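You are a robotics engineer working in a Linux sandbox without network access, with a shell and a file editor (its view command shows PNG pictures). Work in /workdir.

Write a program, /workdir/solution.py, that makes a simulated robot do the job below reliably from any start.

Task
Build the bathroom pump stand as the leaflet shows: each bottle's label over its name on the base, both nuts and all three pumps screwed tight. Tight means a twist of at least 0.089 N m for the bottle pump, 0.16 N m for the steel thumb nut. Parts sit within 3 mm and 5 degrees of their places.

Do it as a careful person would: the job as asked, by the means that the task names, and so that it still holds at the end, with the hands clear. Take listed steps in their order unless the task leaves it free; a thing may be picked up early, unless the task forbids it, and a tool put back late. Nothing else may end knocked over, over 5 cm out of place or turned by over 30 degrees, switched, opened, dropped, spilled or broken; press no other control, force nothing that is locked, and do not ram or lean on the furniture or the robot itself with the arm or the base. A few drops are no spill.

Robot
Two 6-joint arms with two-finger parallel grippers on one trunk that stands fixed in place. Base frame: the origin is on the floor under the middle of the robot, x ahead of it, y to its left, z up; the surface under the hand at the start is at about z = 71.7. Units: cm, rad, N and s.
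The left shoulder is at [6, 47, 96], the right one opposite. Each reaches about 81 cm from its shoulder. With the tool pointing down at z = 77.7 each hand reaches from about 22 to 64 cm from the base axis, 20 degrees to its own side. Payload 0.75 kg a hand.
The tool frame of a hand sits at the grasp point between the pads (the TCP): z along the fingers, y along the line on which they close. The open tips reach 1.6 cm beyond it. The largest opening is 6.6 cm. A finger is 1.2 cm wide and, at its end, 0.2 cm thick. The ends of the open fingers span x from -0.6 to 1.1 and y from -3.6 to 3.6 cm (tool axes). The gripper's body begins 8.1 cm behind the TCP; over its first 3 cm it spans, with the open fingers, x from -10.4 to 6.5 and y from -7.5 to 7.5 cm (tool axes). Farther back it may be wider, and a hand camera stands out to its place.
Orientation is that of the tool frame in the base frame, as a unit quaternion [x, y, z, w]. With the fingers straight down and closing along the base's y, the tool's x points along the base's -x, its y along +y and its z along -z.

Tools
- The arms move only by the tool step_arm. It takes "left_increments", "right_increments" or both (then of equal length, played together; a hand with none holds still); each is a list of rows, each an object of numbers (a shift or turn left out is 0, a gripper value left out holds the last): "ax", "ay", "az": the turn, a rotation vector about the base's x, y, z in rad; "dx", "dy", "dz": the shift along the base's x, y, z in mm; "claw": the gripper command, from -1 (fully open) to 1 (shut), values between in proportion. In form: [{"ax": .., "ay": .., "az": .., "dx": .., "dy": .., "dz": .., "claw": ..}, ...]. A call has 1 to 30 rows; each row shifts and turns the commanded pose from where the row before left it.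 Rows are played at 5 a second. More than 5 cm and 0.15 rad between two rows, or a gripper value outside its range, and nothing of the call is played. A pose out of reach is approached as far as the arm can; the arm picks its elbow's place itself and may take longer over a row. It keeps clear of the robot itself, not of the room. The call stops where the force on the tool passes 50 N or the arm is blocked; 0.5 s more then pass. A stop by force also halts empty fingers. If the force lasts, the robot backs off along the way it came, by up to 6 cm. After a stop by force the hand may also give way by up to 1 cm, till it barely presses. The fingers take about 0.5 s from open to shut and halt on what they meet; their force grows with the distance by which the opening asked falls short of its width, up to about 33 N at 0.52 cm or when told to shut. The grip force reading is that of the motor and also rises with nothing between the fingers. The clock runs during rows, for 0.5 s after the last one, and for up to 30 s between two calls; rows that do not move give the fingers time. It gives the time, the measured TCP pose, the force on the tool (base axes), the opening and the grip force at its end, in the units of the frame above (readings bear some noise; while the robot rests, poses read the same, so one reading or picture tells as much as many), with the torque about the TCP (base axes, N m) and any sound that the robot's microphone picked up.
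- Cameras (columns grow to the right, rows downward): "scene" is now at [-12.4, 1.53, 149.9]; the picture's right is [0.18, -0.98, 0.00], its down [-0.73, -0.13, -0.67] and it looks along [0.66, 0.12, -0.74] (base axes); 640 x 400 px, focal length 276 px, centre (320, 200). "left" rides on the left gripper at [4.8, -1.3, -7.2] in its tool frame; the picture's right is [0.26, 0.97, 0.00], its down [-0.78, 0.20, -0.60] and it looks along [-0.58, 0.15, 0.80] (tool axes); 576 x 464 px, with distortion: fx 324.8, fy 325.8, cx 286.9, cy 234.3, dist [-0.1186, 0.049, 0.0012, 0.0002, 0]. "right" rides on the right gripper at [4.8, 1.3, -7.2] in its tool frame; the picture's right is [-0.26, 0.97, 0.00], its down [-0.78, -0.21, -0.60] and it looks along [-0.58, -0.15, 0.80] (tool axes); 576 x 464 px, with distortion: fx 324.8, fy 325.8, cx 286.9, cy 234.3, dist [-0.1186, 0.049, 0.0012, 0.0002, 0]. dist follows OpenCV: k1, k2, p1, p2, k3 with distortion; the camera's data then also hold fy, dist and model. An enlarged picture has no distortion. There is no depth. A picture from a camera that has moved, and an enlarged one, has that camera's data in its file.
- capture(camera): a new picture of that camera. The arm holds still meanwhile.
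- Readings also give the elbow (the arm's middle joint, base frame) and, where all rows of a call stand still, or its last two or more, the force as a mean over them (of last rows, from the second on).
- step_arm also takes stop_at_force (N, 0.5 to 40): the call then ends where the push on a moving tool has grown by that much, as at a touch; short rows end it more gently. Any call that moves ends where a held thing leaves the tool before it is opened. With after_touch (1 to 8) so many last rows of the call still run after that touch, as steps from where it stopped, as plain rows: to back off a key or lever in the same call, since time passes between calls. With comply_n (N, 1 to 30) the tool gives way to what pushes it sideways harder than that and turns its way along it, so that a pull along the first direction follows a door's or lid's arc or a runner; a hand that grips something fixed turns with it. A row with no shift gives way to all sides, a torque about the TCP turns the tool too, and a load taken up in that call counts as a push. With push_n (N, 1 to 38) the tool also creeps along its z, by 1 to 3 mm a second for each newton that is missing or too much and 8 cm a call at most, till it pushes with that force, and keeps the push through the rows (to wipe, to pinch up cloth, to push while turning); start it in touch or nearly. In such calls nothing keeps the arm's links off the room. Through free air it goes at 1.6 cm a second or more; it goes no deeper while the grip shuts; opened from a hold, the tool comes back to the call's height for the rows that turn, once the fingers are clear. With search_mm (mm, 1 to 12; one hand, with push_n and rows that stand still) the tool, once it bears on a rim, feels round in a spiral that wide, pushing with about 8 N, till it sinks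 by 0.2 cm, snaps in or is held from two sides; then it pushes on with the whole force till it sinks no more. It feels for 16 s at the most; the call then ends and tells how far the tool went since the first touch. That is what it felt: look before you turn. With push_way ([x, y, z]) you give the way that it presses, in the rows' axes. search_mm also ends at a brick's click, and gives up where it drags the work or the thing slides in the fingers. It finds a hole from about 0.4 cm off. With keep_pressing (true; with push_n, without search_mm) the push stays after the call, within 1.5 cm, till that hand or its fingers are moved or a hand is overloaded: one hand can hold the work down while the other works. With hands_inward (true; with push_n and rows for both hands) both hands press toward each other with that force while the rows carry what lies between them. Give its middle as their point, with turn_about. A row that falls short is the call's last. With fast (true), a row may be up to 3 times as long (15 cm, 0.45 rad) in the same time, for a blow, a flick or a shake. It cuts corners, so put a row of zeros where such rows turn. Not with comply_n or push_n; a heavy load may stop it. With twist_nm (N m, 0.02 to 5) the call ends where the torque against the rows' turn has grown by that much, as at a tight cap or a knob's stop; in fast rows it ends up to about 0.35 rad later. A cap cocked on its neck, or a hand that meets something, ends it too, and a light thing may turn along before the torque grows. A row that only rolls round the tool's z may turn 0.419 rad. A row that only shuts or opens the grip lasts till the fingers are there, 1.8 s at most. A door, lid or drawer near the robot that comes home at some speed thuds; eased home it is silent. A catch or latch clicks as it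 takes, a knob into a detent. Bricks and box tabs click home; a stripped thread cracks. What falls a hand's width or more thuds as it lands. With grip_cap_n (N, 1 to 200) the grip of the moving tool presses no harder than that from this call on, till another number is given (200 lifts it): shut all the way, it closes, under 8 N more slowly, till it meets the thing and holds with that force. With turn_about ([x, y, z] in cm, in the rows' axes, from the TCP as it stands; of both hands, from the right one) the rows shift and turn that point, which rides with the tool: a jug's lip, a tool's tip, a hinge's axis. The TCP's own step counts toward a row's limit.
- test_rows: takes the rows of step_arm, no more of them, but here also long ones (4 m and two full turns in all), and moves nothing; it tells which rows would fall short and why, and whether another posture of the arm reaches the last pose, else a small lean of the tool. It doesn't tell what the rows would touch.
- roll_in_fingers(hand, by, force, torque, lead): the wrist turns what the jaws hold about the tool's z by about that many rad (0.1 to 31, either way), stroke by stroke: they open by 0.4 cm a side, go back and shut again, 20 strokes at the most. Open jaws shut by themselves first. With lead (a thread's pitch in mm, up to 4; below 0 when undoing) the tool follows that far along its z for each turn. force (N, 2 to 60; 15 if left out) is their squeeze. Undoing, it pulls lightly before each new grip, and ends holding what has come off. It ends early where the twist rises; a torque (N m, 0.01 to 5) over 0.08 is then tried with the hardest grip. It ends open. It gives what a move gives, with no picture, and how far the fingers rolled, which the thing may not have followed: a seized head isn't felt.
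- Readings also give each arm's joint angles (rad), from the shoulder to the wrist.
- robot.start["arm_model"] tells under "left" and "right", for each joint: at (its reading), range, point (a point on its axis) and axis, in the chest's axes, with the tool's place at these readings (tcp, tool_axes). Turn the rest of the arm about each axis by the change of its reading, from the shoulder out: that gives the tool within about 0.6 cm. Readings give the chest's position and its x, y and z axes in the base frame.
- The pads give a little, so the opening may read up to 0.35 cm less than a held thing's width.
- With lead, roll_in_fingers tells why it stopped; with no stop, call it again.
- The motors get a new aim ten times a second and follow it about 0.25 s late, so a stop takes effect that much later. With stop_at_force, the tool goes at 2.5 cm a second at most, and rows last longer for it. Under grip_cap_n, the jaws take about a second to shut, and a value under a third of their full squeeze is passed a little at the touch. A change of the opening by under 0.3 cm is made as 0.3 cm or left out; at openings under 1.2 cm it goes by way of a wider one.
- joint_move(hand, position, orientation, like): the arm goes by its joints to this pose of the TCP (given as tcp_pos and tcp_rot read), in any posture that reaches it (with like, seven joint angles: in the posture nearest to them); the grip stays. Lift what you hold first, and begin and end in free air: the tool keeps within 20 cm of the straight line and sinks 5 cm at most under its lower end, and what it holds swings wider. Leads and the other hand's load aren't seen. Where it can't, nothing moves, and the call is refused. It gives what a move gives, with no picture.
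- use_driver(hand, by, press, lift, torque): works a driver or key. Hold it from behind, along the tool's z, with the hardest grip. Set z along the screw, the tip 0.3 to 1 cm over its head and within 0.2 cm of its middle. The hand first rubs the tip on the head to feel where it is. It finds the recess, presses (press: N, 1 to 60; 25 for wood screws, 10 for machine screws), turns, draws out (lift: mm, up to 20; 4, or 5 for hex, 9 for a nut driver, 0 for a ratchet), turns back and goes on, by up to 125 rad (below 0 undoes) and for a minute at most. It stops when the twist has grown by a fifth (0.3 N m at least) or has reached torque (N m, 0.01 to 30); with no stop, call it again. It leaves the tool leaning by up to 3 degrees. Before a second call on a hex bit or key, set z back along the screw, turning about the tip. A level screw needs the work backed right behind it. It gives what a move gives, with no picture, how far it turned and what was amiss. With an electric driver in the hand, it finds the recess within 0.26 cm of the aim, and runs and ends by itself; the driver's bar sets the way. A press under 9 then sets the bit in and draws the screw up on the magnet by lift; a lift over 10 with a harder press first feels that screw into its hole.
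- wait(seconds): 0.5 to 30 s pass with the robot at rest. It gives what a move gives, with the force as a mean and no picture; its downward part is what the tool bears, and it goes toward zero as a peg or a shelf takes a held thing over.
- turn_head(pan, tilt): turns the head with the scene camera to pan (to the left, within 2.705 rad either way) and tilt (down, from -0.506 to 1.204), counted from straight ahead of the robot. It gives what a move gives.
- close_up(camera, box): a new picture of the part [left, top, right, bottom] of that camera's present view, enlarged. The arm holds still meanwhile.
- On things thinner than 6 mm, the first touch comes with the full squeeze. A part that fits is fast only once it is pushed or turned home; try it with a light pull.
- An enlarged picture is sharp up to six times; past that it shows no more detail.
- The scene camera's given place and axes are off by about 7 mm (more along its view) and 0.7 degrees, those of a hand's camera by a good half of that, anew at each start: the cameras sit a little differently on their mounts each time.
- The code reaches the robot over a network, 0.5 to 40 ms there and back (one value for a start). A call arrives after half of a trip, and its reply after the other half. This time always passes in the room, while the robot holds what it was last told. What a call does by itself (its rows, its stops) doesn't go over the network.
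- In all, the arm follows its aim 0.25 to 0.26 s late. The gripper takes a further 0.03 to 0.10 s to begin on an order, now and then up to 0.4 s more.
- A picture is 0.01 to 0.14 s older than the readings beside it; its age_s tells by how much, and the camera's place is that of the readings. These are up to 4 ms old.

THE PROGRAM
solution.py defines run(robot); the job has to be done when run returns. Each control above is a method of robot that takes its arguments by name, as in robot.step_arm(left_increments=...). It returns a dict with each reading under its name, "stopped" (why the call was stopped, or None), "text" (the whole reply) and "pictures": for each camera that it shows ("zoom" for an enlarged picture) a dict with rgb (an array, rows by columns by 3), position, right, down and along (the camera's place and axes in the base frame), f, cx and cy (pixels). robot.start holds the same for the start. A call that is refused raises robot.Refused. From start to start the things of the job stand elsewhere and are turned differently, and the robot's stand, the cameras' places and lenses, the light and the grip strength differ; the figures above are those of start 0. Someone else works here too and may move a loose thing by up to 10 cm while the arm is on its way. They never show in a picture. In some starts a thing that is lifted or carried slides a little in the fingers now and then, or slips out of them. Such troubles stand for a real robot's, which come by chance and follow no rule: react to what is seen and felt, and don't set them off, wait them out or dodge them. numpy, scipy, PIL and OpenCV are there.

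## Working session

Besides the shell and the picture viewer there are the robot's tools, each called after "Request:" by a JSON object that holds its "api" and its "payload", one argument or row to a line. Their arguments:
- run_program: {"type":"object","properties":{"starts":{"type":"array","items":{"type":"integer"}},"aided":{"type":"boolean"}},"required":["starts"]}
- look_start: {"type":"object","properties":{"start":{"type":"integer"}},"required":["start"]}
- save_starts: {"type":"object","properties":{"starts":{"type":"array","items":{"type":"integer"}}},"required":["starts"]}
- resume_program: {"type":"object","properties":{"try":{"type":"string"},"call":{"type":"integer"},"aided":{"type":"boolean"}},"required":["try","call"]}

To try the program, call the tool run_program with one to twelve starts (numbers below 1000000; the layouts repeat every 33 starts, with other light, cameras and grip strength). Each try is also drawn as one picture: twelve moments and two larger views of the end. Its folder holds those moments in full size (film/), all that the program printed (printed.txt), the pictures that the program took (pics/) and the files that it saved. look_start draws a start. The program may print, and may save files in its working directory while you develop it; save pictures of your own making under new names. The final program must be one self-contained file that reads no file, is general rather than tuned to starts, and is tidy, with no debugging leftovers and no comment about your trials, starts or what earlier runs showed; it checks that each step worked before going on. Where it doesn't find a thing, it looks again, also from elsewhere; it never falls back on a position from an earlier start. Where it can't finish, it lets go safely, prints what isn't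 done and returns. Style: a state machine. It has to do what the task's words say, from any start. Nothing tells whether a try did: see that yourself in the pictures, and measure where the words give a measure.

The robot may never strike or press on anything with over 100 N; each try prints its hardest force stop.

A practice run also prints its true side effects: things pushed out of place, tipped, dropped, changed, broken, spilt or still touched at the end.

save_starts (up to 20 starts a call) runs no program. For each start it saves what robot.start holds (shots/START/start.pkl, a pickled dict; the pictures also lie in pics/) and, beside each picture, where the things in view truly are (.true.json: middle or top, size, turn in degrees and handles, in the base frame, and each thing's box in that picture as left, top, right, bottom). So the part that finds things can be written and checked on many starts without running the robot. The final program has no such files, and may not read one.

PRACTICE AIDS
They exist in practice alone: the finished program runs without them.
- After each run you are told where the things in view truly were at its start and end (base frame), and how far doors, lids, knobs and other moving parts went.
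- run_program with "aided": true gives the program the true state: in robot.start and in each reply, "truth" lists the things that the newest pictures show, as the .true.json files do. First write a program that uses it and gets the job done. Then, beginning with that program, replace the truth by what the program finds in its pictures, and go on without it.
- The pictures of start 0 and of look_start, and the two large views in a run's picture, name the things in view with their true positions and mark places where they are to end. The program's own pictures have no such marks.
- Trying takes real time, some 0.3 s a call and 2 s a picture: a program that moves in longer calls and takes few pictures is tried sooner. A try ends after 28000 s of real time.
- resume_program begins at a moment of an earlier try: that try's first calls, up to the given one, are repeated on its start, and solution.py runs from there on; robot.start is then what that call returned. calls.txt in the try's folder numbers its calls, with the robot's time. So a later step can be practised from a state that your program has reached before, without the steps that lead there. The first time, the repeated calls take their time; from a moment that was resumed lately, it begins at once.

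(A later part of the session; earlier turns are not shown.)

```bash
cd /workdir && grep -n "class Driver" src/h_eyes.py && sed -n '/^class Driver/,$p' src/h_eyes.py
```

```text
7:class Driver:
class Driver:
    """Moves the arms along planned ways, one at a time while the other is parked."""

    PADS, LEEWAY = shift(PAD_X / 2, 0, 1), np.array([0.04, 0.04, 0.11, 0.025, 0.025, 0.025])

    def __init__(self, rig, planner):
        self.rig, self.planner = rig, planner

    @staticmethod
    def pass_through(arm, tool, offsets):
        """Goes straight from one shift of this tool pose to the next."""
        corners, path = [arm.tool] + [pose(offset) @ tool for offset in offsets], []
        for a, b in zip(corners, corners[1:]):
            path += path[-1:] + arm.line(a, b, np.clip(norm(b[:3, 3] - a[:3, 3]) / 4, 0.6, 1.8))
        arm.follow(path)

    def withdraw(self, arm):
        """Draws the hand out to free air; where no way is known, lifts it with the joints that have play."""
        way = self.planner.escape(arm)
        if way:
            self.pass_through(arm, arm.tool, way)
        else:
            slope = arm.jacobian(arm.q) * np.c_[[1, 1, 1, 15, 15, 15]]
            stiffness = np.diag(np.where(arm.slack(arm.q)[:6] < 0.1, 1e4, 10))
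            arm.follow(arm.sweep(arm.q, arm.q + 4 * np.linalg.solve(slope.T @ slope + stiffness, slope[2]), 1.0))

    def get_clear(self, arm):
        obstacles = self.planner.world.solids(arm.load and arm.load.thing)
        if self.planner.room(arm, arm.q, arm.opening, obstacles, load=arm.load) < 0.6 * FREE:
            self.withdraw(arm)

    def park(self, arm):
        if np.abs(arm.q - PARK).max() > 0.2:
            self._travel(arm, PARK)

    def travel(self, arm, q):
        for other in self.rig.arms:
            if other is not arm:
                self.park(other)
        self._travel(arm, q)

    def _travel(self, arm, q):
        self.get_clear(arm)
        postures = q is not None and (self.planner.travel(arm, q) or self.planner.travel(arm, q, 1.8))
        if not postures:
            raise Mishap("the arm finds no free way")
        arm.glide(postures)

    def reach(self, arm, tool, way):
        """Leads the open hand in along its way, to this tool pose."""
        near = unit(way[0]) * min(2.5, norm(way[0]))
        if norm(way[0]) > 3.5:
            self.pass_through(arm, tool, [near])
        arm.steer(self.PADS, pose(near) @ tool @ self.PADS, self.LEEWAY * (1, 1, 3, 1, 1, 1), 0.18, 3)
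        arm.follow(arm.line(arm.tool, pose(0.04 * near) @ tool, 0.7), free=False)
        short = norm(arm.tool[:3, 3] - tool[:3, 3])
        arm.take_stock()
        if short > 0.6:
            arm.follow(arm.line(arm.tool, nudged(arm.tool, 0.6 / short * difference(tool, arm.tool)), 0.3), free=False)
            if norm(arm.tool[:3, 3] - tool[:3, 3]) > short - 0.2:
                raise Mishap("the fingers have met something")
        misses = (arm.steer(self.PADS, tool @ self.PADS, k * self.LEEWAY, k * 0.1, 4) for k in (1, 1.6))
        if all(norm(miss[:3]) > 0.27 for miss in misses):
            raise Mishap("the fingers don't get to their place")


# ---------------------------------------------------------------------------------------------
# Looking for things and at them
# ---------------------------------------------------------------------------------------------

def warmth(colours):
    """How much more red than blue these colours are."""
    colours = np.asarray(colours)
    return np.median((colours[:, 0] - colours[:, 2]) / (colours[:, 0] + colours[:, 2] + 10))


def lettering(view, face, others):
    """How strongly a bottle's face shows lines of print, or None if the view doesn't show it well."""
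    x, z = np.meshgrid(np.linspace(-1.55, 1.55, 40), np.linspace(8.0, 3.6, 56))
    points = put(face, np.stack([x, np.full_like(x, -BOTTLE_HALF), z], -1))
    facing = unit(points[28, 20] - view.eye) @ face[:3, 1]
    if facing < 0.3 or not view.shows(points[::5, ::13].reshape(-1, 3), others).all():
        return None
    light = cv2.blur(np.log(view.sample(view.project(points)).sum(2) + 30), (7, 1))
    return np.sqrt(np.mean(cv2.morphologyEx(light, cv2.MORPH_BLACKHAT, np.ones((11, 1))) ** 2))


def pump_likeness(where, view, others):
    """A pump's collar and head are dark, and its tube isn't."""
    def darkness(places, least):
        points = np.array([put(where, (0, 0, z)) + aside * across for z, aside in places])
        seen = view.look_up(points + unit(view.eye - points), others, view.dark)
        return np.sum(seen) / max(len(seen), least)

    across = unit(np.cross(where[:3, 2], view.eye - where[:3, 3]))
    collar = list(itertools.product((0.35, 0.8, 1.25), (-1.15, -0.6, 0, 0.6, 1.15)))
    head, tube = list(itertools.product((3.65, 4.0), (-0.65, 0, 0.65))), [(z, 0) for z in (-1.5, -2, -4, -6, -8)]
    return 0.5 * min(0, darkness(collar + head, 14) - 0.7) - 0.3 * darkness(tube, 1)


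def nut_likeness(where, view, others):
    """The upper end of a nut that stands is plain, with a darker hole."""
    if abs(where[2, 2]) < 0.9:
        return 0.04
    z, radii = (NUT_TOP, (0.6, 0.9)) if where[2, 2] > 0 else (0, (0.5, 0.6))
    end, hole = (np.log(np.reshape(view.look_up(put(where, points), others), (-1, 3)).sum(1) + 30) for points in
                 (np.vstack([disc_corners(0, 0, z, radius) for radius in radii]), disc_corners(0, 0, z, 0.1, 4)))
    if len(end) < 4:
        return -0.25
    depth = np.median(end) - hole.mean() if len(hole) else 0.3
    return 0.3 * np.mean(np.abs(end - np.median(end)) < 0.12) + 0.25 * np.clip(depth, 0, 0.8) - 0.34


def fallen_nuts(shape, rests, charts, count):
    """Candidates for a nut that has fallen over, sought finely wherever something is like a nut."""
    zones = [(where[:2, 3] - 2.5, where[:2, 3] + 2.5)
             for score, where in candidates(shape, [EYE], charts, count) if score > 0.7]
    return [found for zone in zones
            for found in candidates(shape, rests, [FineChart(c.view, zone, c.table, c.solids) for c in charts], 2)]


def merit(kind, fit, views, others):
    """A fit's quality, with what the shades of a small part add to it or take from it."""
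    likeness = {"pump": pump_likeness, "nut": nut_likeness}.get(kind.name)
    return fit.quality + (max(likeness(fit.pose, view, others) for view in views) if likeness else 0)


def spout_evidence(where, view, others):
    """How much a view speaks for, or against, the straight edges of a pump's spout at this pose."""
    axis = put(where, spaced((0, -1.2, SPOUT_Z), (0, -2.7, SPOUT_Z), 0.1))
    across = np.cross(where[:3, 1], unit(view.eye - axis[0]))
    tip = put(where, (0, 0.35 - SPOUT_END, SPOUT_Z)) + np.outer(np.linspace(-0.2, 0.2, 5), unit(across))
    total, others = 0, others + [PUMP_BODY.solid.at(where)]
    for line, outward, weight in ((axis, unit(across), 1), (axis, -unit(across), 1), (tip, -where[:3, 1], 0.5)):
        shown = view.shows(line + 0.4 * outward, others)
        if shown.sum() > 2:
            points = line[shown, None] + np.outer(np.arange(0.2, 0.57, 0.04), outward)
            strip = np.log(view.sample(view.project(points)) + 20)
            rise = strip[:, 2:] - strip[:, :-2]
            sharpness = norm(rise.mean(0), axis=1).max() / (norm(rise.std(0), axis=1).mean() + 0.03)
            total += weight * shown.mean() * norm(across) * (sharpness - 1.5) / (sharpness + 0.75)
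    return total


def spout_turn(where, views, others, trust=0.0):
    """The pump's pose turned about its axis to where the views show the spout; trust speaks for no turn."""
    return where @ turn_z(max(np.arange(-52, 53) * 0.06, key=lambda angle: trust * np.exp(-30 * angle ** 2)
                              + sum(spout_evidence(where @ turn_z(angle), view, others) for view in views)))


class Eyes:
    """Takes pictures, and keeps the world up to date with what they show."""

    def __init__(self, rig, world, driver):
        self.rig, self.world, self.driver, self.planner = rig, world, driver, driver.planner
        self.lenses = rig.robot.start["pictures"]
        self.scene_reading, self.scene_error = camera_pose(self.lenses["scene"]), EYE
        self.overview, self.refuted, self.stand_seen, self.drift = None, [], None, None

    def turn_head(self, tilt):
        self.rig.call("turn_head", pan=0.0, tilt=tilt)
        self.scene_reading = camera_pose(self.rig.call("capture", camera="scene")["pictures"]["scene"])

    def _enlarge(self, name, middle, share):
        size = np.array(self.lenses[name]["rgb"].shape[1::-1])
        low = np.clip(middle - share * size / 2, 0, (1 - share) * size)
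        box = np.r_[low, np.minimum(low + share * size, size)].tolist()
        return self.rig.call("close_up", camera=name, box=box)["pictures"]["zoom"]

    def _picture(self, name, camera, points, margin):
        """A picture that shows these points as large as is of use."""
        whole = View(self.lenses[name], camera)
        pixels, scale = np.clip(whole.project(points), 0, whole.size), whole.f / norm(points.mean(0) - whole.eye)
        share = ((np.ptp(pixels, axis=0) + 2 * margin * scale) / whole.size).max()
        return self._enlarge(name, (pixels.min(0) + pixels.max(0)) / 2, min(1.0, max(share, scale / 45, 1 / 6)))

    def _arms(self):
        """The arms' solids, which hide things from the scene camera."""
        return [solid for arm in self.rig.arms for solid in
                arm.parts(arm.q, arm.opening) + [FOREARM_SOLID.at(arm.frames(arm.q)[0] @ turn_y(0.2))]]

    def hand(self, arm, points, margin=2.5):
        camera = arm.camera(arm.q)
        return View(self._picture(arm.side, camera, points, margin), camera, arm.parts(arm.q, arm.opening)[:1])

    def scene(self, points, margin=2.5):
        camera = self.scene_reading @ self.scene_error
        return View(self._picture("scene", camera, points, margin), camera, self._arms())

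    def survey(self):
        """One fine picture of the whole table, put together from enlarged parts."""
        whole = View(self.lenses["scene"], self.scene_reading @ self.scene_error)
        pixels = whole.project(box_corners((*ZONE[0], self.world.table), (*ZONE[1], self.world.table + 14)))
        low, high = np.clip([pixels.min(0), pixels.max(0)], 0, whole.size)
        share = whole.f / 900
        tile = share * whole.size
        columns, rows = (spaced([a + t / 2], [b - t / 2], 0.85 * t)[:, 0] for a, b, t in zip(low, high, tile))
        parts = [self._enlarge("scene", np.array([x, y]), share) for y in rows for x in columns]
        self.overview = View(stitch(parts), whole.camera, self._arms())
        return self.overview

    def look_at(self, points, distance, others, wish, arms=None, margin=2.5, room=3.0):
        """Brings a hand's camera to where it sees these points; gives its view, or None."""
        for arm in arms or sorted(self.rig.arms, key=lambda a: norm(a.shoulder - points.mean(0))):
            q = self.planner.viewpoint(arm, points, distance, others, wish, room)
            if q is not None:
                self.driver.travel(arm, q)
                return self.hand(arm, points, margin)
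        return None

    def _search(self, thing, rests, views, zone, count=8, demand=1.0):
        """Fits the thing wherever the views suggest it; gives the credible poses, the best first."""
        kind, world = thing.kind, self.world
        shape, members = world.stand() if thing is world.base else (kind.sketch, [thing])
        others = world.solids(*members, *(world.mounted if thing is world.base else []))
        rivals = [t for t in world.things if t.solid and t not in members and t.slot is None
                  and {t.kind.name, kind.name} != {"nut", "pump"}]
        twins, found = [t for t in rivals if t.kind is kind and thing in world.pumps], []
        blocks = [t.solid for t in rivals] + ([world.rest] if world.rest and thing in world.nuts else [])
        charts = [Chart(view, zone, world.table, others) for view in views]
        fits = [(score, Fit(shape, where, views, kind.spread(where), 0.5, others))
                for pattern in ([shape] if thing is world.base else kind.patterns)
                for score, where in (fallen_nuts if rests is NUT_FALLEN else candidates)(pattern, rests, charts, count)]
        for rank, (score, fit) in enumerate(sorted(fits, key=lambda pair: -pair[0] - pair[1].quality)):
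            if (rank < 4 or thing in world.nuts) and fit.quality > 0.2:
                fit = refitted(fit, shape, views, kind.spread(fit.pose), others)
            shown = fit.count / max(1, sum(len(shape.outline(fit.pose, view.camera)[0]) for view in views))
            solid, worth = shape.solid.at(fit.pose), merit(kind, fit, views, others)
            if (worth > demand * kind.quality + 0.2 * max(0, 0.7 - shown) and shown > 0.3
                    and not any(solid.clashes(block) for block in blocks)
                    and not any(solid.hides(t.solid.cores, views[0].eye).mean() > 0.45 for t in twins)
                    and self._is_new(thing, fit.pose, self.refuted)):
                found.append((score + worth, fit.pose))
        return [where for _, where in sorted(found, key=lambda pair: -pair[0])]

    def _is_new(self, thing, where, refuted=()):
        """Tells whether a pose is neither that of a like thing nor one that has been refuted, twice if it is large."""
        def count(places):
            return sum(kind is thing.kind and norm((where - other)[:3, 2:]) < 1.5 for kind, other in places)

        world = self.world
        taken = [(t.kind, t.pose) for t in world.parts if t.solid and t is not thing]
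        if world.plate.solid:
            taken += [(KINDS["nut"], world.plate.pose @ shift(x, 0, -0.9)) for x in world.pockets]
        return not count(taken) and count(refuted) < (1 if thing in world.nuts + world.pumps else 2)

    def refute(self, thing):
        """Loses a thing, and for a while doesn't take anything in that place for it."""
        self.refuted.append((thing.kind, thing.pose))
        thing.lose()

    def _adopt(self, thing, where):
        """Takes a newly found pose. Nothing sinks into what bears it, and no end changes places with its like."""
        world = self.world
        if thing.last_pose is not None and thing in (world.base, world.holder):
            where = max((where, where @ turn_z(PI)), key=lambda m: np.sum(m[:3, :3] * thing.last_pose[:3, :3]))
        if thing in world.nuts + world.pumps:
            where = shift(z=max(world.table - 0.1 - thing.kind.sketch.solid.at(where).low[2], 0)) @ where
        if thing is world.plate and abs(where[2, 3] - world.table - REST_HEIGHT) < 0.6:
            where = shift(z=max(world.table + REST_HEIGHT - 0.1 - where[2, 3], 0)) @ where
            if not (thing.moves and world.rest):
                world.rest = REST.solid.at(where @ shift(z=-REST_HEIGHT))
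        if thing is world.base:
            where = self.stand_seen = levelled(where)
            world.move(thing, where)
        thing.set_pose(where)

    def find(self, view, things, zone=ZONE):
        """Searches a view for those of these things that are lost; at last a weak likeness does for large ones."""
< truncated lines 271-405 >
...(1 - apart / 0.7, 0, 1)
            return cost - sum(1.5 * (toward @ face[:3, 1] < -0.4) for face in faces)

        while len(views) < (5 if faces else 2):
            points = thing.solid.points[::len(thing.solid.points) // 40]
            view = self.look_at(points, thing.kind.distance, world.solids(thing), wish)
            views += [view] if view else []
            if (len(views) > 1 or not view) and not self._locate(thing, views or [self.scene(points)]):
                self.refute(thing)
                return
            if len(views) > 1 and thing in world.bottles:
                faces = self._read_label(thing, views)
            if not view:
                break
        thing.examined, thing.unexplored = True, 1.0
        if world.holder.solid and thing is not world.holder:
            self.adjust(world.holder, views, (0.4, 0.4, 0.2, 0.003, 0.003, 0.02), 60)
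        for view in views[:2]:
            self.find(view, world.nuts + world.pumps, (thing.solid.low[:2] - 6, thing.solid.high[:2] + 6))

    def adjust(self, thing, views, spread, least=15):
        """Corrects a thing's pose a little; tells False if it should show in these views and doesn't."""
        others = self.world.solids(thing)
        fit = Fit(thing.shape, thing.pose, views, spread, 0.5, others)
        if thing in self.world.nuts:
            sight, sink = fit.pose[:3, 3] - views[0].eye, self.world.table - NUT.solid.at(fit.pose).low[2]
            on_table = Fit(NUT, pose(sink / sight[2] * sight) @ fit.pose, views, spread, 0.5, others)
            fit = on_table if on_table.quality > fit.quality + 0.1 and on_table.count > 0.8 * fit.count else fit
        if fit.count >= least and fit.quality > 0.8 * thing.kind.quality:
            self._adopt(thing, fit.pose)
            return True
        return fit.count < least

    def _track_stand(self, view):
        """Follows the stand in a view of the scene camera; tells False if it should show and doesn't."""
        shape, members = self.world.stand()
        others, last = self.world.solids(*members), shift(z=self.world.table - self.stand_seen[2, 3]) @ self.stand_seen

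        def fitted(guess):
            return Fit(shape, guess, [view], (1, 1, 0.003, 1e-4, 1e-4, 0.08), 0.6, others)

        fit = fitted(last)
        if fit.count < 90:
            return True
        if fit.quality < 0.66:
            guesses = [last @ shift(x, y) for x, y in ((0.7, 0), (-0.7, 0), (0, 0.7), (0, -0.7))]
            if fit.quality < 0.5:
                chart = Chart(view, (last[:2, 3] - 7, last[:2, 3] + 7), self.world.table)
                rests = turned(pose(axes=last[:3, :3]) @ turn_z(-0.42), 0.87, 0.03)
                guesses += [where for _, where in candidates(shape, rests, [chart], 4)]
            fit = max([fit] + [fitted(guess) for guess in guesses], key=lambda f: f.quality + 0.03 * (f is fit))
        if fit.quality > 0.38:
            self._adopt(self.world.base, fit.pose)
        return fit.quality > 0.38

    def stand_stays(self, since):
        """Tells whether the scene camera still sees the stand at a pose in which it saw it before."""
        found = self._track_stand(self.scene(FINISHED_STAND.at(self.world.base.pose).points, 0.5))
        return found and norm(difference(self.stand_seen, since) * (1, 1, 1, 0, 0, POST_X)) < 0.35

    def see_stand(self, arm, spot):
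        """Finds where the stand is for this arm, above all at this spot; gives both cameras' views."""
        world, load = self.world, arm.load and arm.load.thing
        if load:
            world.move(load, arm.tool @ inv(arm.load.grasp.tool))
        if not (self.drift and self.drift.holds_for(arm)):
            self.drift = Drift(arm)
        points = FINISHED_STAND.at(world.base.pose).points
        far = self.scene(np.vstack([points, load.solid.points]) if load else points, 0.5)
        near = self.hand(arm, points, 20)
        if not self._track_stand(far):
            raise Mishap("the stand isn't where it was")
        seen, (shape, members) = self.stand_seen, world.stand()
        fit = Fit(shape, nudged(seen, self.drift.nudge), [near], (0.15, 0.15, 0.05, 0.002, 0.002, 0.006), 0.45,
                  world.solids(*members), spot)
        if fit.count > 15 and fit.quality > 0.5:
            self.drift.add(seen, fit, difference(fit.pose, seen), spot, (0.04, 0.04, 0.08, 0.01, 0.01, 0.004))
        if load:
            fit = self._fit_swing(arm, far, seen @ inv(nudged(seen, self.drift.nudge)), (0.2, 0.2, 0.04))
            if fit:
                self.drift.add(seen, fit, difference(load.pose, fit.pose), spot, (0.05, 0.05, 0.08, 0.03, 0.03, 0.004))
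        world.move(world.base, nudged(seen, self.drift.nudge))
        far.camera = world.base.pose @ inv(seen) @ far.camera
        return [near, far]

    def _fit_mounted(self, thing, guess, views):
        """The pose of a part that should be on the stand, or None if it isn't there."""
        others, spread = self.world.solids(thing), (0.15, 0.15, 0.3, 0.03, 0.03, 0.08)
        foot = shift(z=self.world.table - guess[2, 3]) @ levelled(guess)
        if thing in self.world.nuts:
            starts = [guess] + [foot @ shift(z=NUT_SEAT + rise) for rise in (0, NUT_TRAVEL / 2, NUT_TRAVEL)]
            fits = [Fit(NUT, start, views, spread, 0.4, others) for start in starts]
            guess = starts[np.argmax([f.quality + 0.08 * (f is fits[0]) for f in fits])]
        if thing in self.world.pumps:
            starts = [guess] + [foot @ shift(z=PUMP_SEAT + rise) for rise in (0, PUMP_TRAVEL)]
            starts += [foot @ turn @ shift(0, -0.2, SEAT + BOTTLE_TOP + 0.1) @ turn_x(0.12) @ turn.T
                       for turn in turned(EYE, 2 * PI, PI / 4)]
            fits = [Fit(PUMP_BODY, start, views, (*spread[:5], 0.001), 0.4, others) for start in starts]
            guess = spout_turn(max(fits, key=lambda f: f.quality + 0.05 * (f is fits[0])).pose, views, others, 0.6)
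        fit = Fit(thing.kind.shape, guess, views, spread, 0.3 if thing in self.world.pumps else 0.4, others)
        if fit.quality < thing.kind.quality and thing.kind.name in ASKEW:
            chart = Chart(views[-1], (guess[:2, 3] - 1.8, guess[:2, 3] + 1.8), self.world.table, others)
            upright = levelled(pose((0, 0, guess[2, 3] - self.world.table), guess[:3, :3]))
            starts = [found for local in ASKEW[thing.kind.name]
                      for found in candidates(thing.kind.patterns[0], [upright @ local], [chart], 1)]
            for _, start in sorted(starts, key=lambda pair: -pair[0])[:10]:
                other = Fit(thing.kind.shape, start, views, (0.5, 0.5, 0.1, 0.1, 0.1, 0.1), 0.5, others)
                fit = other if other.quality > max(fit.quality + 0.08, 0.9 * thing.kind.quality) else fit
        return fit.pose if fit.quality > 0.75 * thing.kind.quality else None

    def see_mounted(self, arm, thing):
        local = inv(self.world.base.pose) @ thing.pose
        views = self.see_stand(arm, thing.pose)
        return self._fit_mounted(thing, self.world.base.pose @ local, views)

    def misplaced(self):
        """The mounted nuts and pumps that the scene camera doesn't find in their places; they lock all else in."""
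        world, views = self.world, [self.scene(FINISHED_STAND.at(self.world.base.pose).points, 0.5)]
        seen = {t: self._fit_mounted(t, t.pose, views) for t in world.nuts + world.pumps if t in world.mounted}
        return [thing for thing, where in seen.items() if where is None or world.slot_at(thing, where) is None]

    def see_load(self, arm):
        """Finds how the thing in the hand sits in the fingers."""
        (thing, grasp, *_), tool = arm.load, arm.tool
        if not arm.holds:
            raise Mishap(f"the {thing.name} has left the fingers")
        self.world.move(thing, tool @ inv(grasp.tool))
        kind, others, pads = thing.kind, self.world.solids(thing), tool @ Driver.PADS
        view, best = self.hand(arm, thing.solid.points, 1.0), None

        def fitted(guess):
            return Fit(thing.shape, guess, [view], (0.3, 0.1, 0.3, 0.02, 0.06, 0.03), 0.5, others, pads)

        for slip, tilt in ((0, 0), (0.7, 0), (0, 0.15), (0, -0.15), (0.5, 0.3), (0.5, -0.3), (0, 0.5), (0, -0.5)):
            fit = fitted(shift(z=-slip) @ pads @ turn_y(tilt) @ inv(pads) @ thing.pose)
            if best is None or fit.quality > max(best.quality + 0.12, 0.9 * kind.quality):
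                best = fit
            if best.quality > kind.quality:
                break
        if kind.name == "bottle" and grasp.width < 3:
            best = max([best] + [fitted(best.pose @ turn_z(yaw)) for yaw in (-0.1, 0.1)],
                       key=lambda f: (f.quality - 0.5 + 0.03 * (f is best)) * f.count)
        if best.quality < 0.55 * kind.quality:
            raise Mishap(f"the {thing.name} sits oddly in the fingers")
        self._set_load(arm, best.pose)
        if thing in self.world.pumps:
            self._fit_swing(arm, self.scene(thing.solid.points), EYE, (0.4, 0.4, 0.3))

    def _set_load(self, arm, where):
        self.world.move(arm.load.thing, where)
        arm.load = arm.load._replace(grasp=arm.load.grasp._replace(tool=inv(where) @ arm.tool))

    def _fit_swing(self, arm, view, error, spread):
        """Fits the load in a view with this error, and notes how a long one has swung in the fingers; or None."""
        thing, pads = arm.load.thing, error @ arm.tool @ Driver.PADS
        long = thing in self.world.bottles + self.world.pumps
        pivot = pose(pads[:3, 3]) @ turn_z(heading(pads[:3, 1]))
        spread += (0.05, 0.012, 0.012) if long else (0.008, 0.008, 0.01)
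        fits = [Fit(thing.shape, pivot @ turn_x(swing) @ inv(pivot) @ error @ thing.pose, [view], spread, 0.5,
                    self.world.solids(thing), pivot) for swing in ((0, -0.05, 0.05) if long else (0,))]
        fit = max(fits, key=lambda f: f.quality + 0.04 * (f is fits[0]))
        if fit.count < (35 if long else 15) or fit.quality < 0.56:
            return None
        if long:
            swing, pads = difference(fit.pose, error @ thing.pose) * (0, 0, 0, 1, 1, 0), arm.tool @ Driver.PADS
            self._set_load(arm, nudged(pads, swing) @ inv(pads) @ thing.pose)
        return fit

    def _fit_base(self, view, guess=None):
        """Fits the base, near a guess or anywhere, in a view whose camera may be centimetres off; or None."""
        zone, rests, starts = ZONE, self.world.base.kind.rests[0], []
        if guess is not None:
            zone, starts = (guess[:2, 3] - 9, guess[:2, 3] + 9), [guess]
            rests = turned(pose(axes=guess[:3, :3]) @ turn_z(-0.21), 0.45, 0.03)
        for _, where in candidates(BASE, rests, [Chart(view, zone, self.world.table)], 3):
            starts += [pose(nearer * unit(view.eye - where[:3, 3])) @ where for nearer in (0, -2.2, 2.2)]
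        fits = [Fit(BASE, start, [view], (3, 3, 3, 0.15, 0.15, 0.15), 1.1) for start in starts]
        return max((fit for fit in fits if fit.quality > 0.5), key=lambda fit: fit.quality, default=None)

    def first_survey(self):
        """Finds the large things, on a table that is as high as the scene camera shows the base."""
        world, view = self.world, self.survey()
        for thing in world.things:
            thing.lose()
        fit = self._fit_base(view)
        if fit:
            world.table = fit.pose[2, 3]
            self._adopt(world.base, fit.pose)
        self.find(view, [world.leaflet, world.holder, world.base, world.plate] + world.bottles)

    def calibrate(self):
        """Finds the errors of arms and cameras from sights of the base; tells whether they agree."""
        world = self.world
        for arm in self.rig.arms:
            arm.set_errors(np.zeros(len(ERROR_SPREAD)))
        calibration, views = Calibration(self.rig.arms, levelled(world.base.pose)), []
        points, others = world.base.solid.points[::25], world.solids(world.base)

        def from_afar():
            view = self.scene(points, 3.5)
            view.screens += others
            return self._fit_base(view, world.base.pose)

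        before = from_afar()
        for arm in self.rig.arms if before else []:
            postures = []

            def wish(toward, joints):
                apart = [norm((joints - q) * (1.5, 1, 1, 1.2, 1, 0.5), axis=-1) for q in postures]
                return 6 * np.clip(0.68 - toward[..., 2], 0, 1) - 4 * np.min(apart + [0 * joints[..., 0] + 1.3], 0)

            while len(postures) < 12 and sum(sight[0] is arm for sight in calibration.sights) < 8:
                view = self.look_at(points, 36, others, wish, [arm], 5, 6)
                if not view:
                    return False
                postures.append(arm.q)
                fit = self._fit_base(view, calibration.base)
                if fit and fit.quality > 0.55:
                    calibration.sights.append(calibration.sight(arm, arm.reading, view, fit))
                    views.append((view, fit.pose))
                    calibration.update()
            self.driver.park(arm)
        after = len(views) >= 12 and np.median(norm(calibration.misfits(), axis=1)) < 4 and from_afar()
        sight = unit(world.base.pose[:3, 3] - self.overview.eye)
        if not after or norm(np.cross(sight, difference(after.pose, before.pose)[:3])) > 0.3:
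            return False
        self._correct_scene(after, calibration.base)
        for thing in world.things:
            thing.lose()
        world.table, world.rest = calibration.base[2, 3], None
        self.stand_seen = calibration.base @ self._read_base(views)
        world.base.set_pose(self.stand_seen)
        return True

    def _correct_scene(self, fit, truth):
        """Corrects the scene camera's pose so that what it saw as this fit lies at its true pose."""
        camera = self.scene_reading @ self.scene_error
        slope = lever(camera, pose(fit.pose[:3, 3]))
        weight = 0.1 * slope.T @ fit.information
        prior = np.diag(1 / np.square([0.7, 0.7, 0.9, 0.012, 0.012, 0.012]))
        change = np.linalg.solve(weight @ slope + prior, weight @ difference(truth, fit.pose))
        self.scene_error = inv(self.scene_reading) @ nudged(camera, change)

    def _read_base(self, views):
        """Reads the coloured names, which lie in the pockets' back halves; gives the turn to the base's front."""
        def tint(x, y):
            strip = spaced((x - 1.7, y, POCKET_FLOOR + 0.05), (x + 1.7, y, POCKET_FLOOR + 0.05), 0.3)
            return warmth([colour for view, where in views
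                           for colour in view.look_up(put(where, strip), [BASE.solid.at(where)])] or [np.ones(3)])

        places = np.array([-POCKET_PITCH, 0, POCKET_PITCH])
        tints = {side: [tint(side * x, side * 1.5) for x in places] for side in (1, -1)}
        side = max(tints, key=lambda key: np.ptp(tints[key]))
        self.world.pockets = list(places[np.argsort(tints[side])])
        return turn_z(0 if side == 1 else PI)
```

```bash
cd /workdir && grep -n "    def \|^class \|^def " src/i_job.py && sed -n '/    def grip/,/    def inspect/p' src/i_job.py | head -220; cat dev/q_4.py
```

```text
36:def anywhere(_):
40:def first(results):
44:class Job:
47:    def __init__(self, robot):
58:    def run(self, state=State.START):
69:    def start(self):
76:    def calibrate(self):
85:    def review(self):
89:    def choose(self):
132:    def _seek(self, thing):
136:    def _sort_bottles(self, bottles):
145:    def _place_base(self):
155:    def _make_room(self):
166:    def _stays_in_reach(self, thing, where):
171:    def _fetch(self, thing, aside=None, bold=False):
186:    def _clear_for(self, things, bold=False, depth=2):
188:        def frees(thing, blocker, others, where):
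204:    def explore(self):
212:    def examine(self):
222:    def shove(self):
245:    def grasp(self):
270:    def _take_hold(self):
279:    def _replan(self, arm):
291:    def carry(self):
304:    def set_down(self):
313:    def seat(self):
340:    def _slot(self):
343:    def _height(self):
348:    def _is_beside(self, gate):
353:    def _aim(self, gate):
360:    def _lower(self, end, height):
365:    def _feel_in(self):
373:    def release(self):
390:    def _still_mounted(self, arm):
401:    def _turns_to_front(self):
411:    def grip(self):
436:    def lift(self):
463:    def turn(self):
501:    def _set_on_anew(self, angle):
509:    def _wind_back(self, held):
517:    def _screw(self, held, room):
536:    def recover(self):
564:    def _is_in_bottle(self, arm):
568:    def put_back(self):
580:    def inspect(self):
592:    def give_up(self):
598:    def finish(self):
610:def run(robot):
    def grip(self):
        """Brings the open fingers down round a nut or a pump's collar."""
        thing, turns = self.thing, self._turns_to_front()
        found = self.planner.stroke(thing, THREADS[thing.kind.name], turns or [2 * PI], 1.6 if turns else 0)
        self.tries[thing] += 1
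        if not found or self.tries[thing] > 40:
            self.tries[State.LIFT, thing] = LIFTS
            return State.GRIP if turns and self.tries[thing] < 40 else State.GIVE_UP
        self.place, self.span = found
        arm, grasp, way = self.place.arm, self.place.grasp, self.place.empty_way
        self.driver.get_clear(arm)
        if abs(arm.opening - self.place.opening) > 0.3:
            arm.set_opening(self.place.opening)
        self.driver.travel(arm, arm.solve(pose(way[-1]) @ thing.pose @ grasp.tool))
        if not self._still_mounted(arm):
            raise Mishap(f"the {thing.name} isn't on its thread")
        if norm(difference(self.place.slot, thing.slot)[3:]) > 0.2 or bool(turns) != bool(self._turns_to_front()):
            return State.GRIP
        if not turns and (arm.idle_torque is None or not thing.twisted):
            arm.feel_idling()
        self.place = self.place._replace(where=pose(thing.pose[:3, 3], self.place.where[:3, :3]))
        self.stand_at_grip = self.eyes.stand_seen
        self.driver.reach(arm, self.place.where @ grasp.tool, way)
        return State.LIFT if turns else State.TURN

    def lift(self):
        """Lifts a pump's collar off its neck and turns it so that the spout will end at the front."""
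        thing, world, arm, turns = self.thing, self.world, self.place.arm, np.array(self._turns_to_front())
        angles, seen = np.clip(turns, *self.span), inv(world.base.pose) @ thing.pose
        angle = angles[(np.abs(turns - angles) + 0.1 * np.abs(turns)).argmin()]
        neck = np.array([min(world.pockets, key=lambda pocket: abs(pocket - thing.slot[0, 3])), 0.0])
        neck += -0.1 * unit(thing.slot[:2, 2]) if is_perched(thing.slot) else 0.6 * (seen[:2, 3] - neck)
        slot = shift(*neck, PUMP_SEAT + PUMP_TRAVEL) @ turn_z(heading(thing.slot[:3, 0]))
        self.tries[State.LIFT, thing] += 3
        self.pick = self.place = self.place._replace(slot=slot)
        self._take_hold()
        thing.doubt()
        self.offset, held, eased = EYE, inv(arm.load.grasp.tool), 0.0
        while self._lower(0, 1.7) < 0.9 and eased < 0.3:
            arm.twist(held, -0.12)
            eased += 0.12
            self.place = self.place._replace(slot=slot @ turn_z(eased))
        self.eyes.see_stand(arm, self._slot())
        if self._height() < 0.9 or not eased and norm(difference(self.eyes.stand_seen, self.stand_at_grip)) > 0.4:
            self._lower(0, 0)
            return State.RELEASE
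        self.tries[State.LIFT, thing] -= 2
        arm.take_stock()
        arm.twist(held, angle + eased)
        self.place = self.place._replace(slot=slot @ turn_z(-angle), where=self._slot() @ turn_z(-angle))
        return State.SEAT

    def turn(self):
        """One stroke: grips, turns clockwise as far as the wrist goes or till it is tight, and lets go."""
        thing, thread, arm = self.thing, THREADS[self.thing.kind.name], self.place.arm
        held, leeway, forth = inv(self.place.grasp.tool), LEEWAYS["nut"], self.span[1]
        fresh = not thing.twisted
        if fresh:
            arm.bear_down(0.05)
            forth += self._wind_back(held) if thing in self.world.pumps else 0
        arm.set_opening(0, grip_cap_n=200 if thing.twisted > 1.6 * thread.run else thread.force)
        if abs(arm.opening - thread.width) > 0.35:
            thing.doubt()
            raise Mishap(f"the fingers didn't close on the {thing.name}")
        depth = (0.2 if thing.twisted < thread.run / 2 else 0.05) + thread.pitch * forth / (2 * PI)
        arm.press(held, shift(z=-depth) @ arm.tool @ held, leeway)
        if fresh:
            arm.bear_down(0.15)
        angle, stopped = self._screw(held, forth)
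        if fresh and thing in self.world.nuts and (arm.tool @ held)[2, 3] > self.place.where[2, 3] + 0.45:
            return self._set_on_anew(angle)
        sunk = min(thing.slot[2, 3] - thread.seat, thread.pitch * angle / (2 * PI))
        self.world.mount(thing, shift(z=-sunk) @ thing.slot @ turn_z(-angle))
        arm.relax()
        arm.set_opening(self.place.opening)
        goes_on = thing in self.world.nuts and not stopped and thing.twisted < 1.4 * thread.run
        if goes_on and self.eyes.stand_stays(self.stand_at_grip):
            arm.twist(held, -angle)
            arm.take_stock()
            self.place = self.place._replace(where=shift(z=-sunk) @ self.place.where)
            arm.steer(held @ shift(z=1), self.place.where @ shift(z=1), leeway, 0.1, 3)
            return State.TURN
        self.driver.withdraw(arm)
        if not self._still_mounted(arm):
            raise Mishap(f"the {thing.name} has left its thread")
        thing.tight = thing.tight and thing.slot[2, 3] - thread.seat < (0.45 if thing.twisted > thread.run else 0.3)
        if thing.twisted > 3 * thread.run and not thing.tight:
            return State.GIVE_UP
        return State.REVIEW if thing.tight else State.GRIP

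    def _set_on_anew(self, angle):
        """Keeps hold of a nut that has risen off its stud with the hand."""
        thing, slot = self.thing, self.thing.slot @ turn_z(-angle)
        self.pick = self.place = self.place._replace(slot=slot, where=self.world.base.pose @ slot)
        self.place.arm.load = Load(thing, self.place.grasp, self.world.body(thing), self.place.where)
        thing.doubt()
        return State.SEAT

    def _wind_back(self, held):
        """Turns a collar back by its idle turn, in a grip so slack that it slips if the thread has caught."""
        arm, angle = self.place.arm, min(IDLE_TURN, -self.span[0])
        arm.set_opening(0, grip_cap_n=3)
        arm.twist(held, -angle)
        arm.twist(held, 0.12)
        return angle - 0.12

    def _screw(self, held, room):
        """Turns in ever smaller steps as the seat comes near; gives the turn, and whether the part has stopped."""
        thing, thread, arm = self.thing, THREADS[self.thing.kind.name], self.place.arm
        twists, angle, bearing = [0.0] * 6, 0.0, False
        while room - angle > 0.05:
            if thing.twisted > thread.run + 1 and not bearing:
                arm.bear_down(thread.bearing)
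                bearing = True
            step = min(room - angle, 0.07 if twists[-1] > 0.08 else np.clip(thread.run - thing.twisted, 0.2, 1.2))
            twists.append(arm.twist(held, step) - arm.idle_torque)
            angle, thing.twisted = angle + step, thing.twisted + step
            reached = min(twists[-2:]) > thread.aim or twists[-1] > thread.aim + 0.06
            if reached or min(twists[-6:]) > 0.1 or arm.opening < thread.width - 0.35:
                self.tries[State.TURN, thing] += 1
                margin = 0.05 / self.tries[State.TURN, thing]
                thing.tight = reached or np.mean(sorted(twists)[-3:]) > thread.tight + margin
                return angle, True
        return angle, False

    def recover(self):
        """After a mishap: tries again with what is held, or puts it down; takes empty hands out of the way."""
        for arm in self.rig.arms:
            if arm.holds and self._is_in_bottle(arm):
                return State.RELEASE
            if arm.holds:
                self.tries[self.thing, self.thing.moves] += 1
                tries = self.tries[self.thing, self.thing.moves]
                if tries < 3:
                    self.driver.get_clear(arm)
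                    self.world.move(self.thing, arm.tool @ inv(arm.load.grasp.tool))
                    self.eyes.review()
                    self.place, self.aside = None, self.aside or (anywhere if tries > 1 else None)
                    if self.world.base.solid and (tries == 1 or self.thing is not self.world.plate):
                        return State.CARRY
                if tries < 6:
                    return State.PUT_BACK
            if arm.load:
                arm.load = None
                self.thing.lose()
            if arm.opening < FULL_OPENING - 0.3 and self.rig.reply[arm.side + "_grip_force"] > 5:
                arm.set_opening(arm.opening + 1.2)
        if self.tries[State.RECOVER] > 60:
            return State.FINISH
        for arm in self.rig.arms:
            self.driver.park(arm)
        return State.REVIEW if self.calibrated else State.START

    def _is_in_bottle(self, arm):
        aimed = self.thing in self.world.pumps and self.place and self.place.slot is not None and self.world.base.solid
        return aimed and self.world.on_stand(arm.tool @ inv(arm.load.grasp.tool)) and self._height() < 2.3

    def put_back(self):
        """Takes the hand back to where it gripped, and as far down as its load allows."""
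        arm, way = self.pick.arm, self.pick.loaded_way
        self.planner.mishaps += [self.pick] * 2
        where = self.pick.where @ self.pick.grasp.tool @ inv(arm.load.grasp.tool)
        sag = arm.load.body.at(self.pick.where).low[2] - arm.load.body.at(where).low[2]
        self.place = self.pick._replace(where=shift(z=max(sag, 0)) @ where, slot=None)
        tool = self.place.where @ arm.load.grasp.tool
        self.driver.travel(arm, arm.solve(pose(way[-1]) @ tool))
        self.driver.pass_through(arm, tool, [way[0], 0.1 * UP])
        return State.RELEASE

    def inspect(self):
# first strokes of pumps: net wind-back, final yaw, forces
import pickle,numpy as np,sys,glob,re
np.set_printoptions(precision=2,suppress=True,linewidth=220)
out=[]
for run in sys.argv[1:]:
  for d in sorted(glob.glob('/workdir/runs/%03d_start*'%int(run))):
    T=open(d+'/trace.txt').read().split('\n'); S,L=pickle.load(open(d+'/log.pkl','rb'))
    R={n:r for n,name,kw,r in L if not isinstance(r,str)}
    cur=None;ly=None
    for i,l in enumerate(T):
        w=l.split()
        if len(w)<4: continue
        if w[2]=='fit_mounted' and w[3].startswith('pump') and 'TRUE' in w:
            y=float(w[w.index('TRUE')+2][1:]);ly=y
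            if cur is not None and 'a' in cur:
                if 'y1' not in cur: cur['y1']=y
                if cur.get('done'): cur['yend']=y;out.append(cur);cur=None
        if w[2]=='TURN' and w[3].startswith('pump'): st=dict(d=d[-12:],n=int(w[0]),y0=ly,calls=[],tq=[])
        if w[2] in('set_opening','press','twist') and 'st' in dir():
            st['calls'].append(int(w[0]))
            if w[2]=='set_opening': st['side']=w[3];st.setdefault('g',[]).append(w[6]+'/'+w[7][4:])
            if w[2]=='twist': st['tq'].append(float(w[5]))
        if w[2]=='screw' and 'st' in dir() and st['calls']:
            if abs(float(w[3])-float(w[6]))<.11 and st['y0'] is not None and int(w[0])-st['n']<40: cur=dict(st,a=float(w[3]),calls=list(st['calls']),tq=list(st['tq']),g=list(st['g']))
            if cur and w[8]=='True': cur['done']=1
    for c in out:
        if 'z' in c: continue
        s=c['side'];cs=c['calls'][:5]
        c['z']=np.array([R[k][s+'_tcp_pos'][2] for k in cs])-R[c['n']][s+'_tcp_pos'][2]
        c['F']=np.array([R[k][s+'_wrist_force'][2] for k in [c['n']]+cs])
        c['xy']=np.linalg.norm(np.subtract(R[cs[-2]][s+'_tcp_pos'],R[c['n']][s+'_tcp_pos'])[:2])
    globals().pop("st",0)
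wr=lambda a:(a+180)%360-180
for c in sorted(out,key=lambda c:wr(c['yend']-c['y0'])):
    print(c['d'],c['n'],c['side'][0],'end %3d back %3d'%(wr(c['yend']-c['y0']),wr(c['y1']-c['y0']+np.degrees(c['a']))),'tq',c['tq'][:2],'z',c['z'],'F',c['F'].round(0),'xy%.2f'%c['xy'],c['g'][0])
```

```bash
cd /workdir && sed -n '/^class Arm/,$p' src/e_arm.py | sed -n '1,290p'
```

```text
class Arm(Kinematics):
    """Moves one arm along joint paths, making up for its sag and friction."""

    def __init__(self, rig, side):
        super().__init__(side, rig.reply)
        self.rig, self.load, self.idle_torque = rig, None, None
        self.forget_command()

    @property
    def reading(self):
        return self.joint_reading(self.rig.reply)

    @property
    def q(self):
        return self.true_joints(self.reading)

    @property
    def tool(self):
        return self.forward(self.q)

    @property
    def opening(self):
        return self.rig.reply[self.side + "_gripper_width"]

    @property
    def holds(self):
        return self.load is not None and self.opening > max(0.06, 0.6 * self.load.grasp.width - 0.15)

    @staticmethod
    def command_for(goal, step):
        """The command that brings the joints to rest at this reading, at the end of this step."""
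        weight = weight_on_joints(goal)
        lead = np.sign(step) * (np.abs(step) > 2e-4) * (FRICTION + FRICTION_BY_WEIGHT * np.abs(weight))
        return goal - SAG * weight + lead

    def forget_command(self, push=(0, 0, 0)):
        """Takes the command from the readings, after the robot has set it by itself while pushing this way."""
        self.goal = self.reading
        self.aim = self.command_for(self.goal, np.linalg.lstsq(self.jacobian(self.goal), np.r_[push, 0, 0, 0])[0])

    def take_stock(self):
        """With nothing touching the hand, learns from where the joints rest where the command stands."""
        lag, self.goal = self.goal - self.reading, self.reading
        distance = norm(self.jacobian(self.goal)[:3] @ lag)
        self.aim = self.aim - lag / max(1.0, distance / 1.6)
        if distance > 2.4:
            raise Mishap("the hand is held back")

    def rows(self, path, fast=False):
        rows, (longest, widest) = [], (14.0, 0.43) if fast else (4.7, 0.14)
        for q in path:
            goal = self.reading_for(q)
            aim = self.command_for(goal, goal - self.goal)
            change = difference(self.nominal(aim), self.nominal(self.aim))
            count = int(max(norm(change[:3]) / longest, norm(change[3:]) / widest)) + 1
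            tools = [self.nominal(a) for a in np.linspace(self.aim, aim, count + 1)]
            for before, after in zip(tools, tools[1:]):
                numbers = difference(after, before) * (10, 10, 10, 1, 1, 1)
                rows.append(dict(zip(("dx", "dy", "dz", "ax", "ay", "az"), numbers.tolist())))
            self.goal, self.aim = goal, aim
        return rows

    def play(self, rows, **options):
        for first in range(0, len(rows), 30):
            reply = self.rig.call("step_arm", **{self.side + "_increments": rows[first:first + 30]}, **options)
            if reply["stopped"] or "out of reach" in reply["text"]:
                self.forget_command()
                if reply["stopped"] or len(rows) > 1:
                    raise Mishap(reply["stopped"] or "out of reach")

    def follow(self, path, free=True, fast=False, rest=1, **options):
        """Runs through a list of true joint angles; free tells that nothing touches the hand."""
        if fast:
            options["fast"] = True
        self.play(self.rows(path, fast) + [{"dx": 0.0}] * rest, **options)
        if free:
            self.take_stock()

    def sweep(self, a, b, length=4.0, angle=0.13):
        """Joint angles from a (left out) to b, so close that the tool moves little between them."""
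        tools = [self.forward(q) for q in np.linspace(a, b, 5)]
        changes = np.array([difference(m, n) for m, n in zip(tools, tools[1:])])
        count = int(4 * max(norm(changes[:, :3], axis=1).max() / length, norm(changes[:, 3:], axis=1).max() / angle))
        return list(np.linspace(a, b, count + 2)[1:])

    def glide(self, postures):
        """Moves swiftly through these postures, easing off at each."""
        path = []
        for a, b in zip(postures, postures[1:]):
            count = len(self.sweep(a, b, 6.0 if self.load else 8.0, 0.28 if self.load else 0.38)) + 2
            pace = np.minimum(np.minimum(np.arange(count), np.arange(count)[::-1]) + 1, 3)
            path += list(a + np.outer(np.cumsum(pace) / pace.sum(), b - a))
        self.follow(path, fast=True)

    def passable(self, path):
        """Tells for each posture of a path whether it follows smoothly, and strains no joint's range anew."""
        smooth = np.abs(np.diff(path, axis=0, prepend=path[:1])).max(1) < 0.5
        return smooth & (self.slack(path) > np.minimum(self.slack(path[0]), 0) - 0.025).all(1)

    def line(self, a, b, length=1.0):
        """Joint angles that take the tool straight from pose a (left out) to b."""
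        change = difference(b, a)
        count = int(max(norm(change[:3]) / length, norm(change[3:]) / 0.1)) + 1
        path = self.inverse(np.array([nudged(a, change * k / count) for k in range(count + 1)]))
        if not self.passable(path).all():
            raise Mishap("the arm has no straight way to its aim")
        return list(path[1:])

    def fine_step(self, q, held, target, leeway):
        """Joint angles near q that bring the frame held in the hand to its target.

        The waist and the elbow stick and slip, so they are left out where the leeway (a nudge)
        allows it.
        """
        for joints in ([3, 4], [3, 4, 5], [1, 3, 4], [1, 3, 4, 5], [0, 1, 3, 4, 5], list(range(6))):
            result = q.copy()
            for _ in range(3):
                tool = self.forward(result)
                slope = self.jacobian(result)
                slope[:3] += np.cross(slope[3:].T, tool[:3, :3] @ held[:3, 3]).T
                miss = difference(target, tool @ held)
                result[joints] += np.linalg.lstsq(slope[:, joints] / leeway[:, None], miss / leeway)[0]
            if (np.abs(difference(target, self.forward(result) @ held)) < leeway).all():
                break
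        if np.abs(result - q).max() > 0.5:
            raise Mishap("the arm has no way to its aim")
        return result

    def steer(self, held, target, leeway, tolerance, tries):
        """In free air, corrects the arm till the held frame is sideways within the tolerance; gives its miss."""
        miss, stalled = difference(target, self.tool @ held), 0.0
        for _ in range(tries):
            if norm(miss[:2]) < tolerance and (np.abs(miss[2:]) < leeway[2:]).all():
                break
            step = self.fine_step(self.q, held, target, leeway) - self.q
            step[4] *= 0.5 if abs(step[4]) < 0.006 else 1
            self.follow(self.sweep(self.q, self.q + step, 1.2))
            miss = difference(target, self.tool @ held)
            stalled += miss[:3]
            if norm(stalled) > 2.4:
                raise Mishap("the hand is held back")
        return miss

    def press(self, held, target, leeway, length=0.4):
        """Leads the held frame toward a target that it may not get to; gives where it got."""
        path = [self.true_joints(self.goal)]
        start = self.forward(path[0]) @ held
        change = difference(target, start)
        for share in np.linspace(0, 1, int(norm(change[:3]) / 2.5) + 2)[1:]:
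            path += self.sweep(path[-1], self.fine_step(path[-1], held, nudged(start, share * change), leeway), length)
        self.follow(path[1:], free=False)
        return self.tool @ held

    def bear_down(self, depth):
        """Presses straight down, by leading each joint as far as it would give way to such a force."""
        start = self.true_joints(self.goal)
        rise = self.jacobian(start)[2]
        self.follow(self.sweep(start, start - depth * SAG * rise / (SAG @ rise ** 2), 0.4), free=False)

    def relax(self):
        """Stops pressing, so that the hand won't jump when it lets go."""
        self.goal = self.reading
        self.follow([self.q], free=False, rest=0)

    def set_opening(self, width, **options):
        self.play([{"claw": float(np.clip(1 - 2 * width / FULL_OPENING, -1, 1))}], **options)

    def twist(self, held, angle):
        """Turns the held frame clockwise about its z axis; gives the torque that then acts against it."""
        q = self.true_joints(self.goal)
        start = self.forward(q) @ held
        targets = np.array([start @ turn_z(-step) for step in np.linspace(0, angle, int(abs(angle) / 0.41) + 2)[1:]])
        path = self.inverse(targets @ inv(held))
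        if not (self.slack(path) > -0.07).all():
            raise Mishap("the hand can't turn that far")
        if abs(held[2, 2]) > 0.998:
            leeway = np.array([0.01, 0.01, 0.1, 0.06, 0.06, 0.01])
            path = [self.fine_step(np.r_[q[:3], exact[3:]], held, target, leeway)
                    for exact, target in zip(path, targets)]
        self.follow(path, free=False, fast=True, rest=0)
        return -np.dot(self.rig.reply[self.side + "_wrist_torque"], self.tool_reading(self.rig.reply)[:3, 2])

    def feel_idling(self):
        """In free air, learns the torque that the wrist reads from its own friction."""
        way = max((1, -1), key=lambda w: self.slack(self.q + (0, 0, 0, 0, 0, 0.4 * w * self.sign))[5:].min())
        self.idle_torque = np.mean([abs(self.twist(turn_x(PI), way * angle)) for angle in [0.1] * 4 + [-0.1] * 4])

    def parts(self, q, opening):
        """The solids of fingers, palm and forearm."""
        _, elbow, _, tool = self.frames(q)
        return [fingers_solid(round(opening, 1)).at(tool), PALM.at(tool), FOREARM_SOLID.at(elbow)]


class Rig:
    """The robot, its last readings and its two arms."""

    def __init__(self, robot):
        self.robot, self.reply = robot, robot.start
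        self.arms = [Arm(self, "left"), Arm(self, "right")]

    def call(self, name, **arguments):
        reply = getattr(self.robot, name)(**arguments)
        if "left_tcp_pos" in reply:
            self.reply = reply
        return reply


class Calibration:
    """Finds the errors of both arms, and the base's pose, from hand-camera sights of the base."""

    BASE_SPREAD = np.array([1.5, 1.5, 1.5, 0.03])
    SIGHT_FLOOR = np.diag(np.square([0.03, 0.03, 0.03, 0.0015, 0.0015, 0.0015]))

    def __init__(self, arms, base):
        self.arms, self.first_base, self.base = list(arms), base, base
        self.sights, self.state = [], np.zeros(4 + 2 * len(ERROR_SPREAD))

    def sight(self, arm, reading, view, fit):
        """A fit as the base's pose in the camera, with the matrix that weighs its error."""
        axes = np.kron(np.eye(2), fit.pose[:3, :3])
        covariance = 4 * np.linalg.inv(axes.T @ fit.information @ axes + 0.1 * np.eye(6)) + self.SIGHT_FLOOR
        weight = np.linalg.cholesky(np.linalg.inv(covariance)).T
        return arm, reading, inv(view.camera) @ fit.pose, weight

    def _adopt(self, state):
        x, y, z, yaw = state[:4] * self.BASE_SPREAD
        self.state, self.base = state, nudged(self.first_base, np.array([x, y, z, 0, 0, yaw]))
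        for arm, errors in zip(self.arms, state[4:].reshape(2, -1)):
            arm.set_errors(errors * ERROR_SPREAD)

    def misfits(self):
        return np.array([weight @ to_vector(inv(arm.camera(arm.true_joints(reading)) @ seen) @ self.base)
                         for arm, reading, seen, weight in self.sights])

    def update(self):
        def residuals(state):
            self._adopt(state)
            misfits = self.misfits()
            return np.r_[(misfits / (1 + (misfits ** 2).sum(1, keepdims=True) / 16) ** 0.4).ravel(), state]

        self._adopt(least_squares(residuals, self.state, method="lm", xtol=1e-4, ftol=1e-4).x)
```

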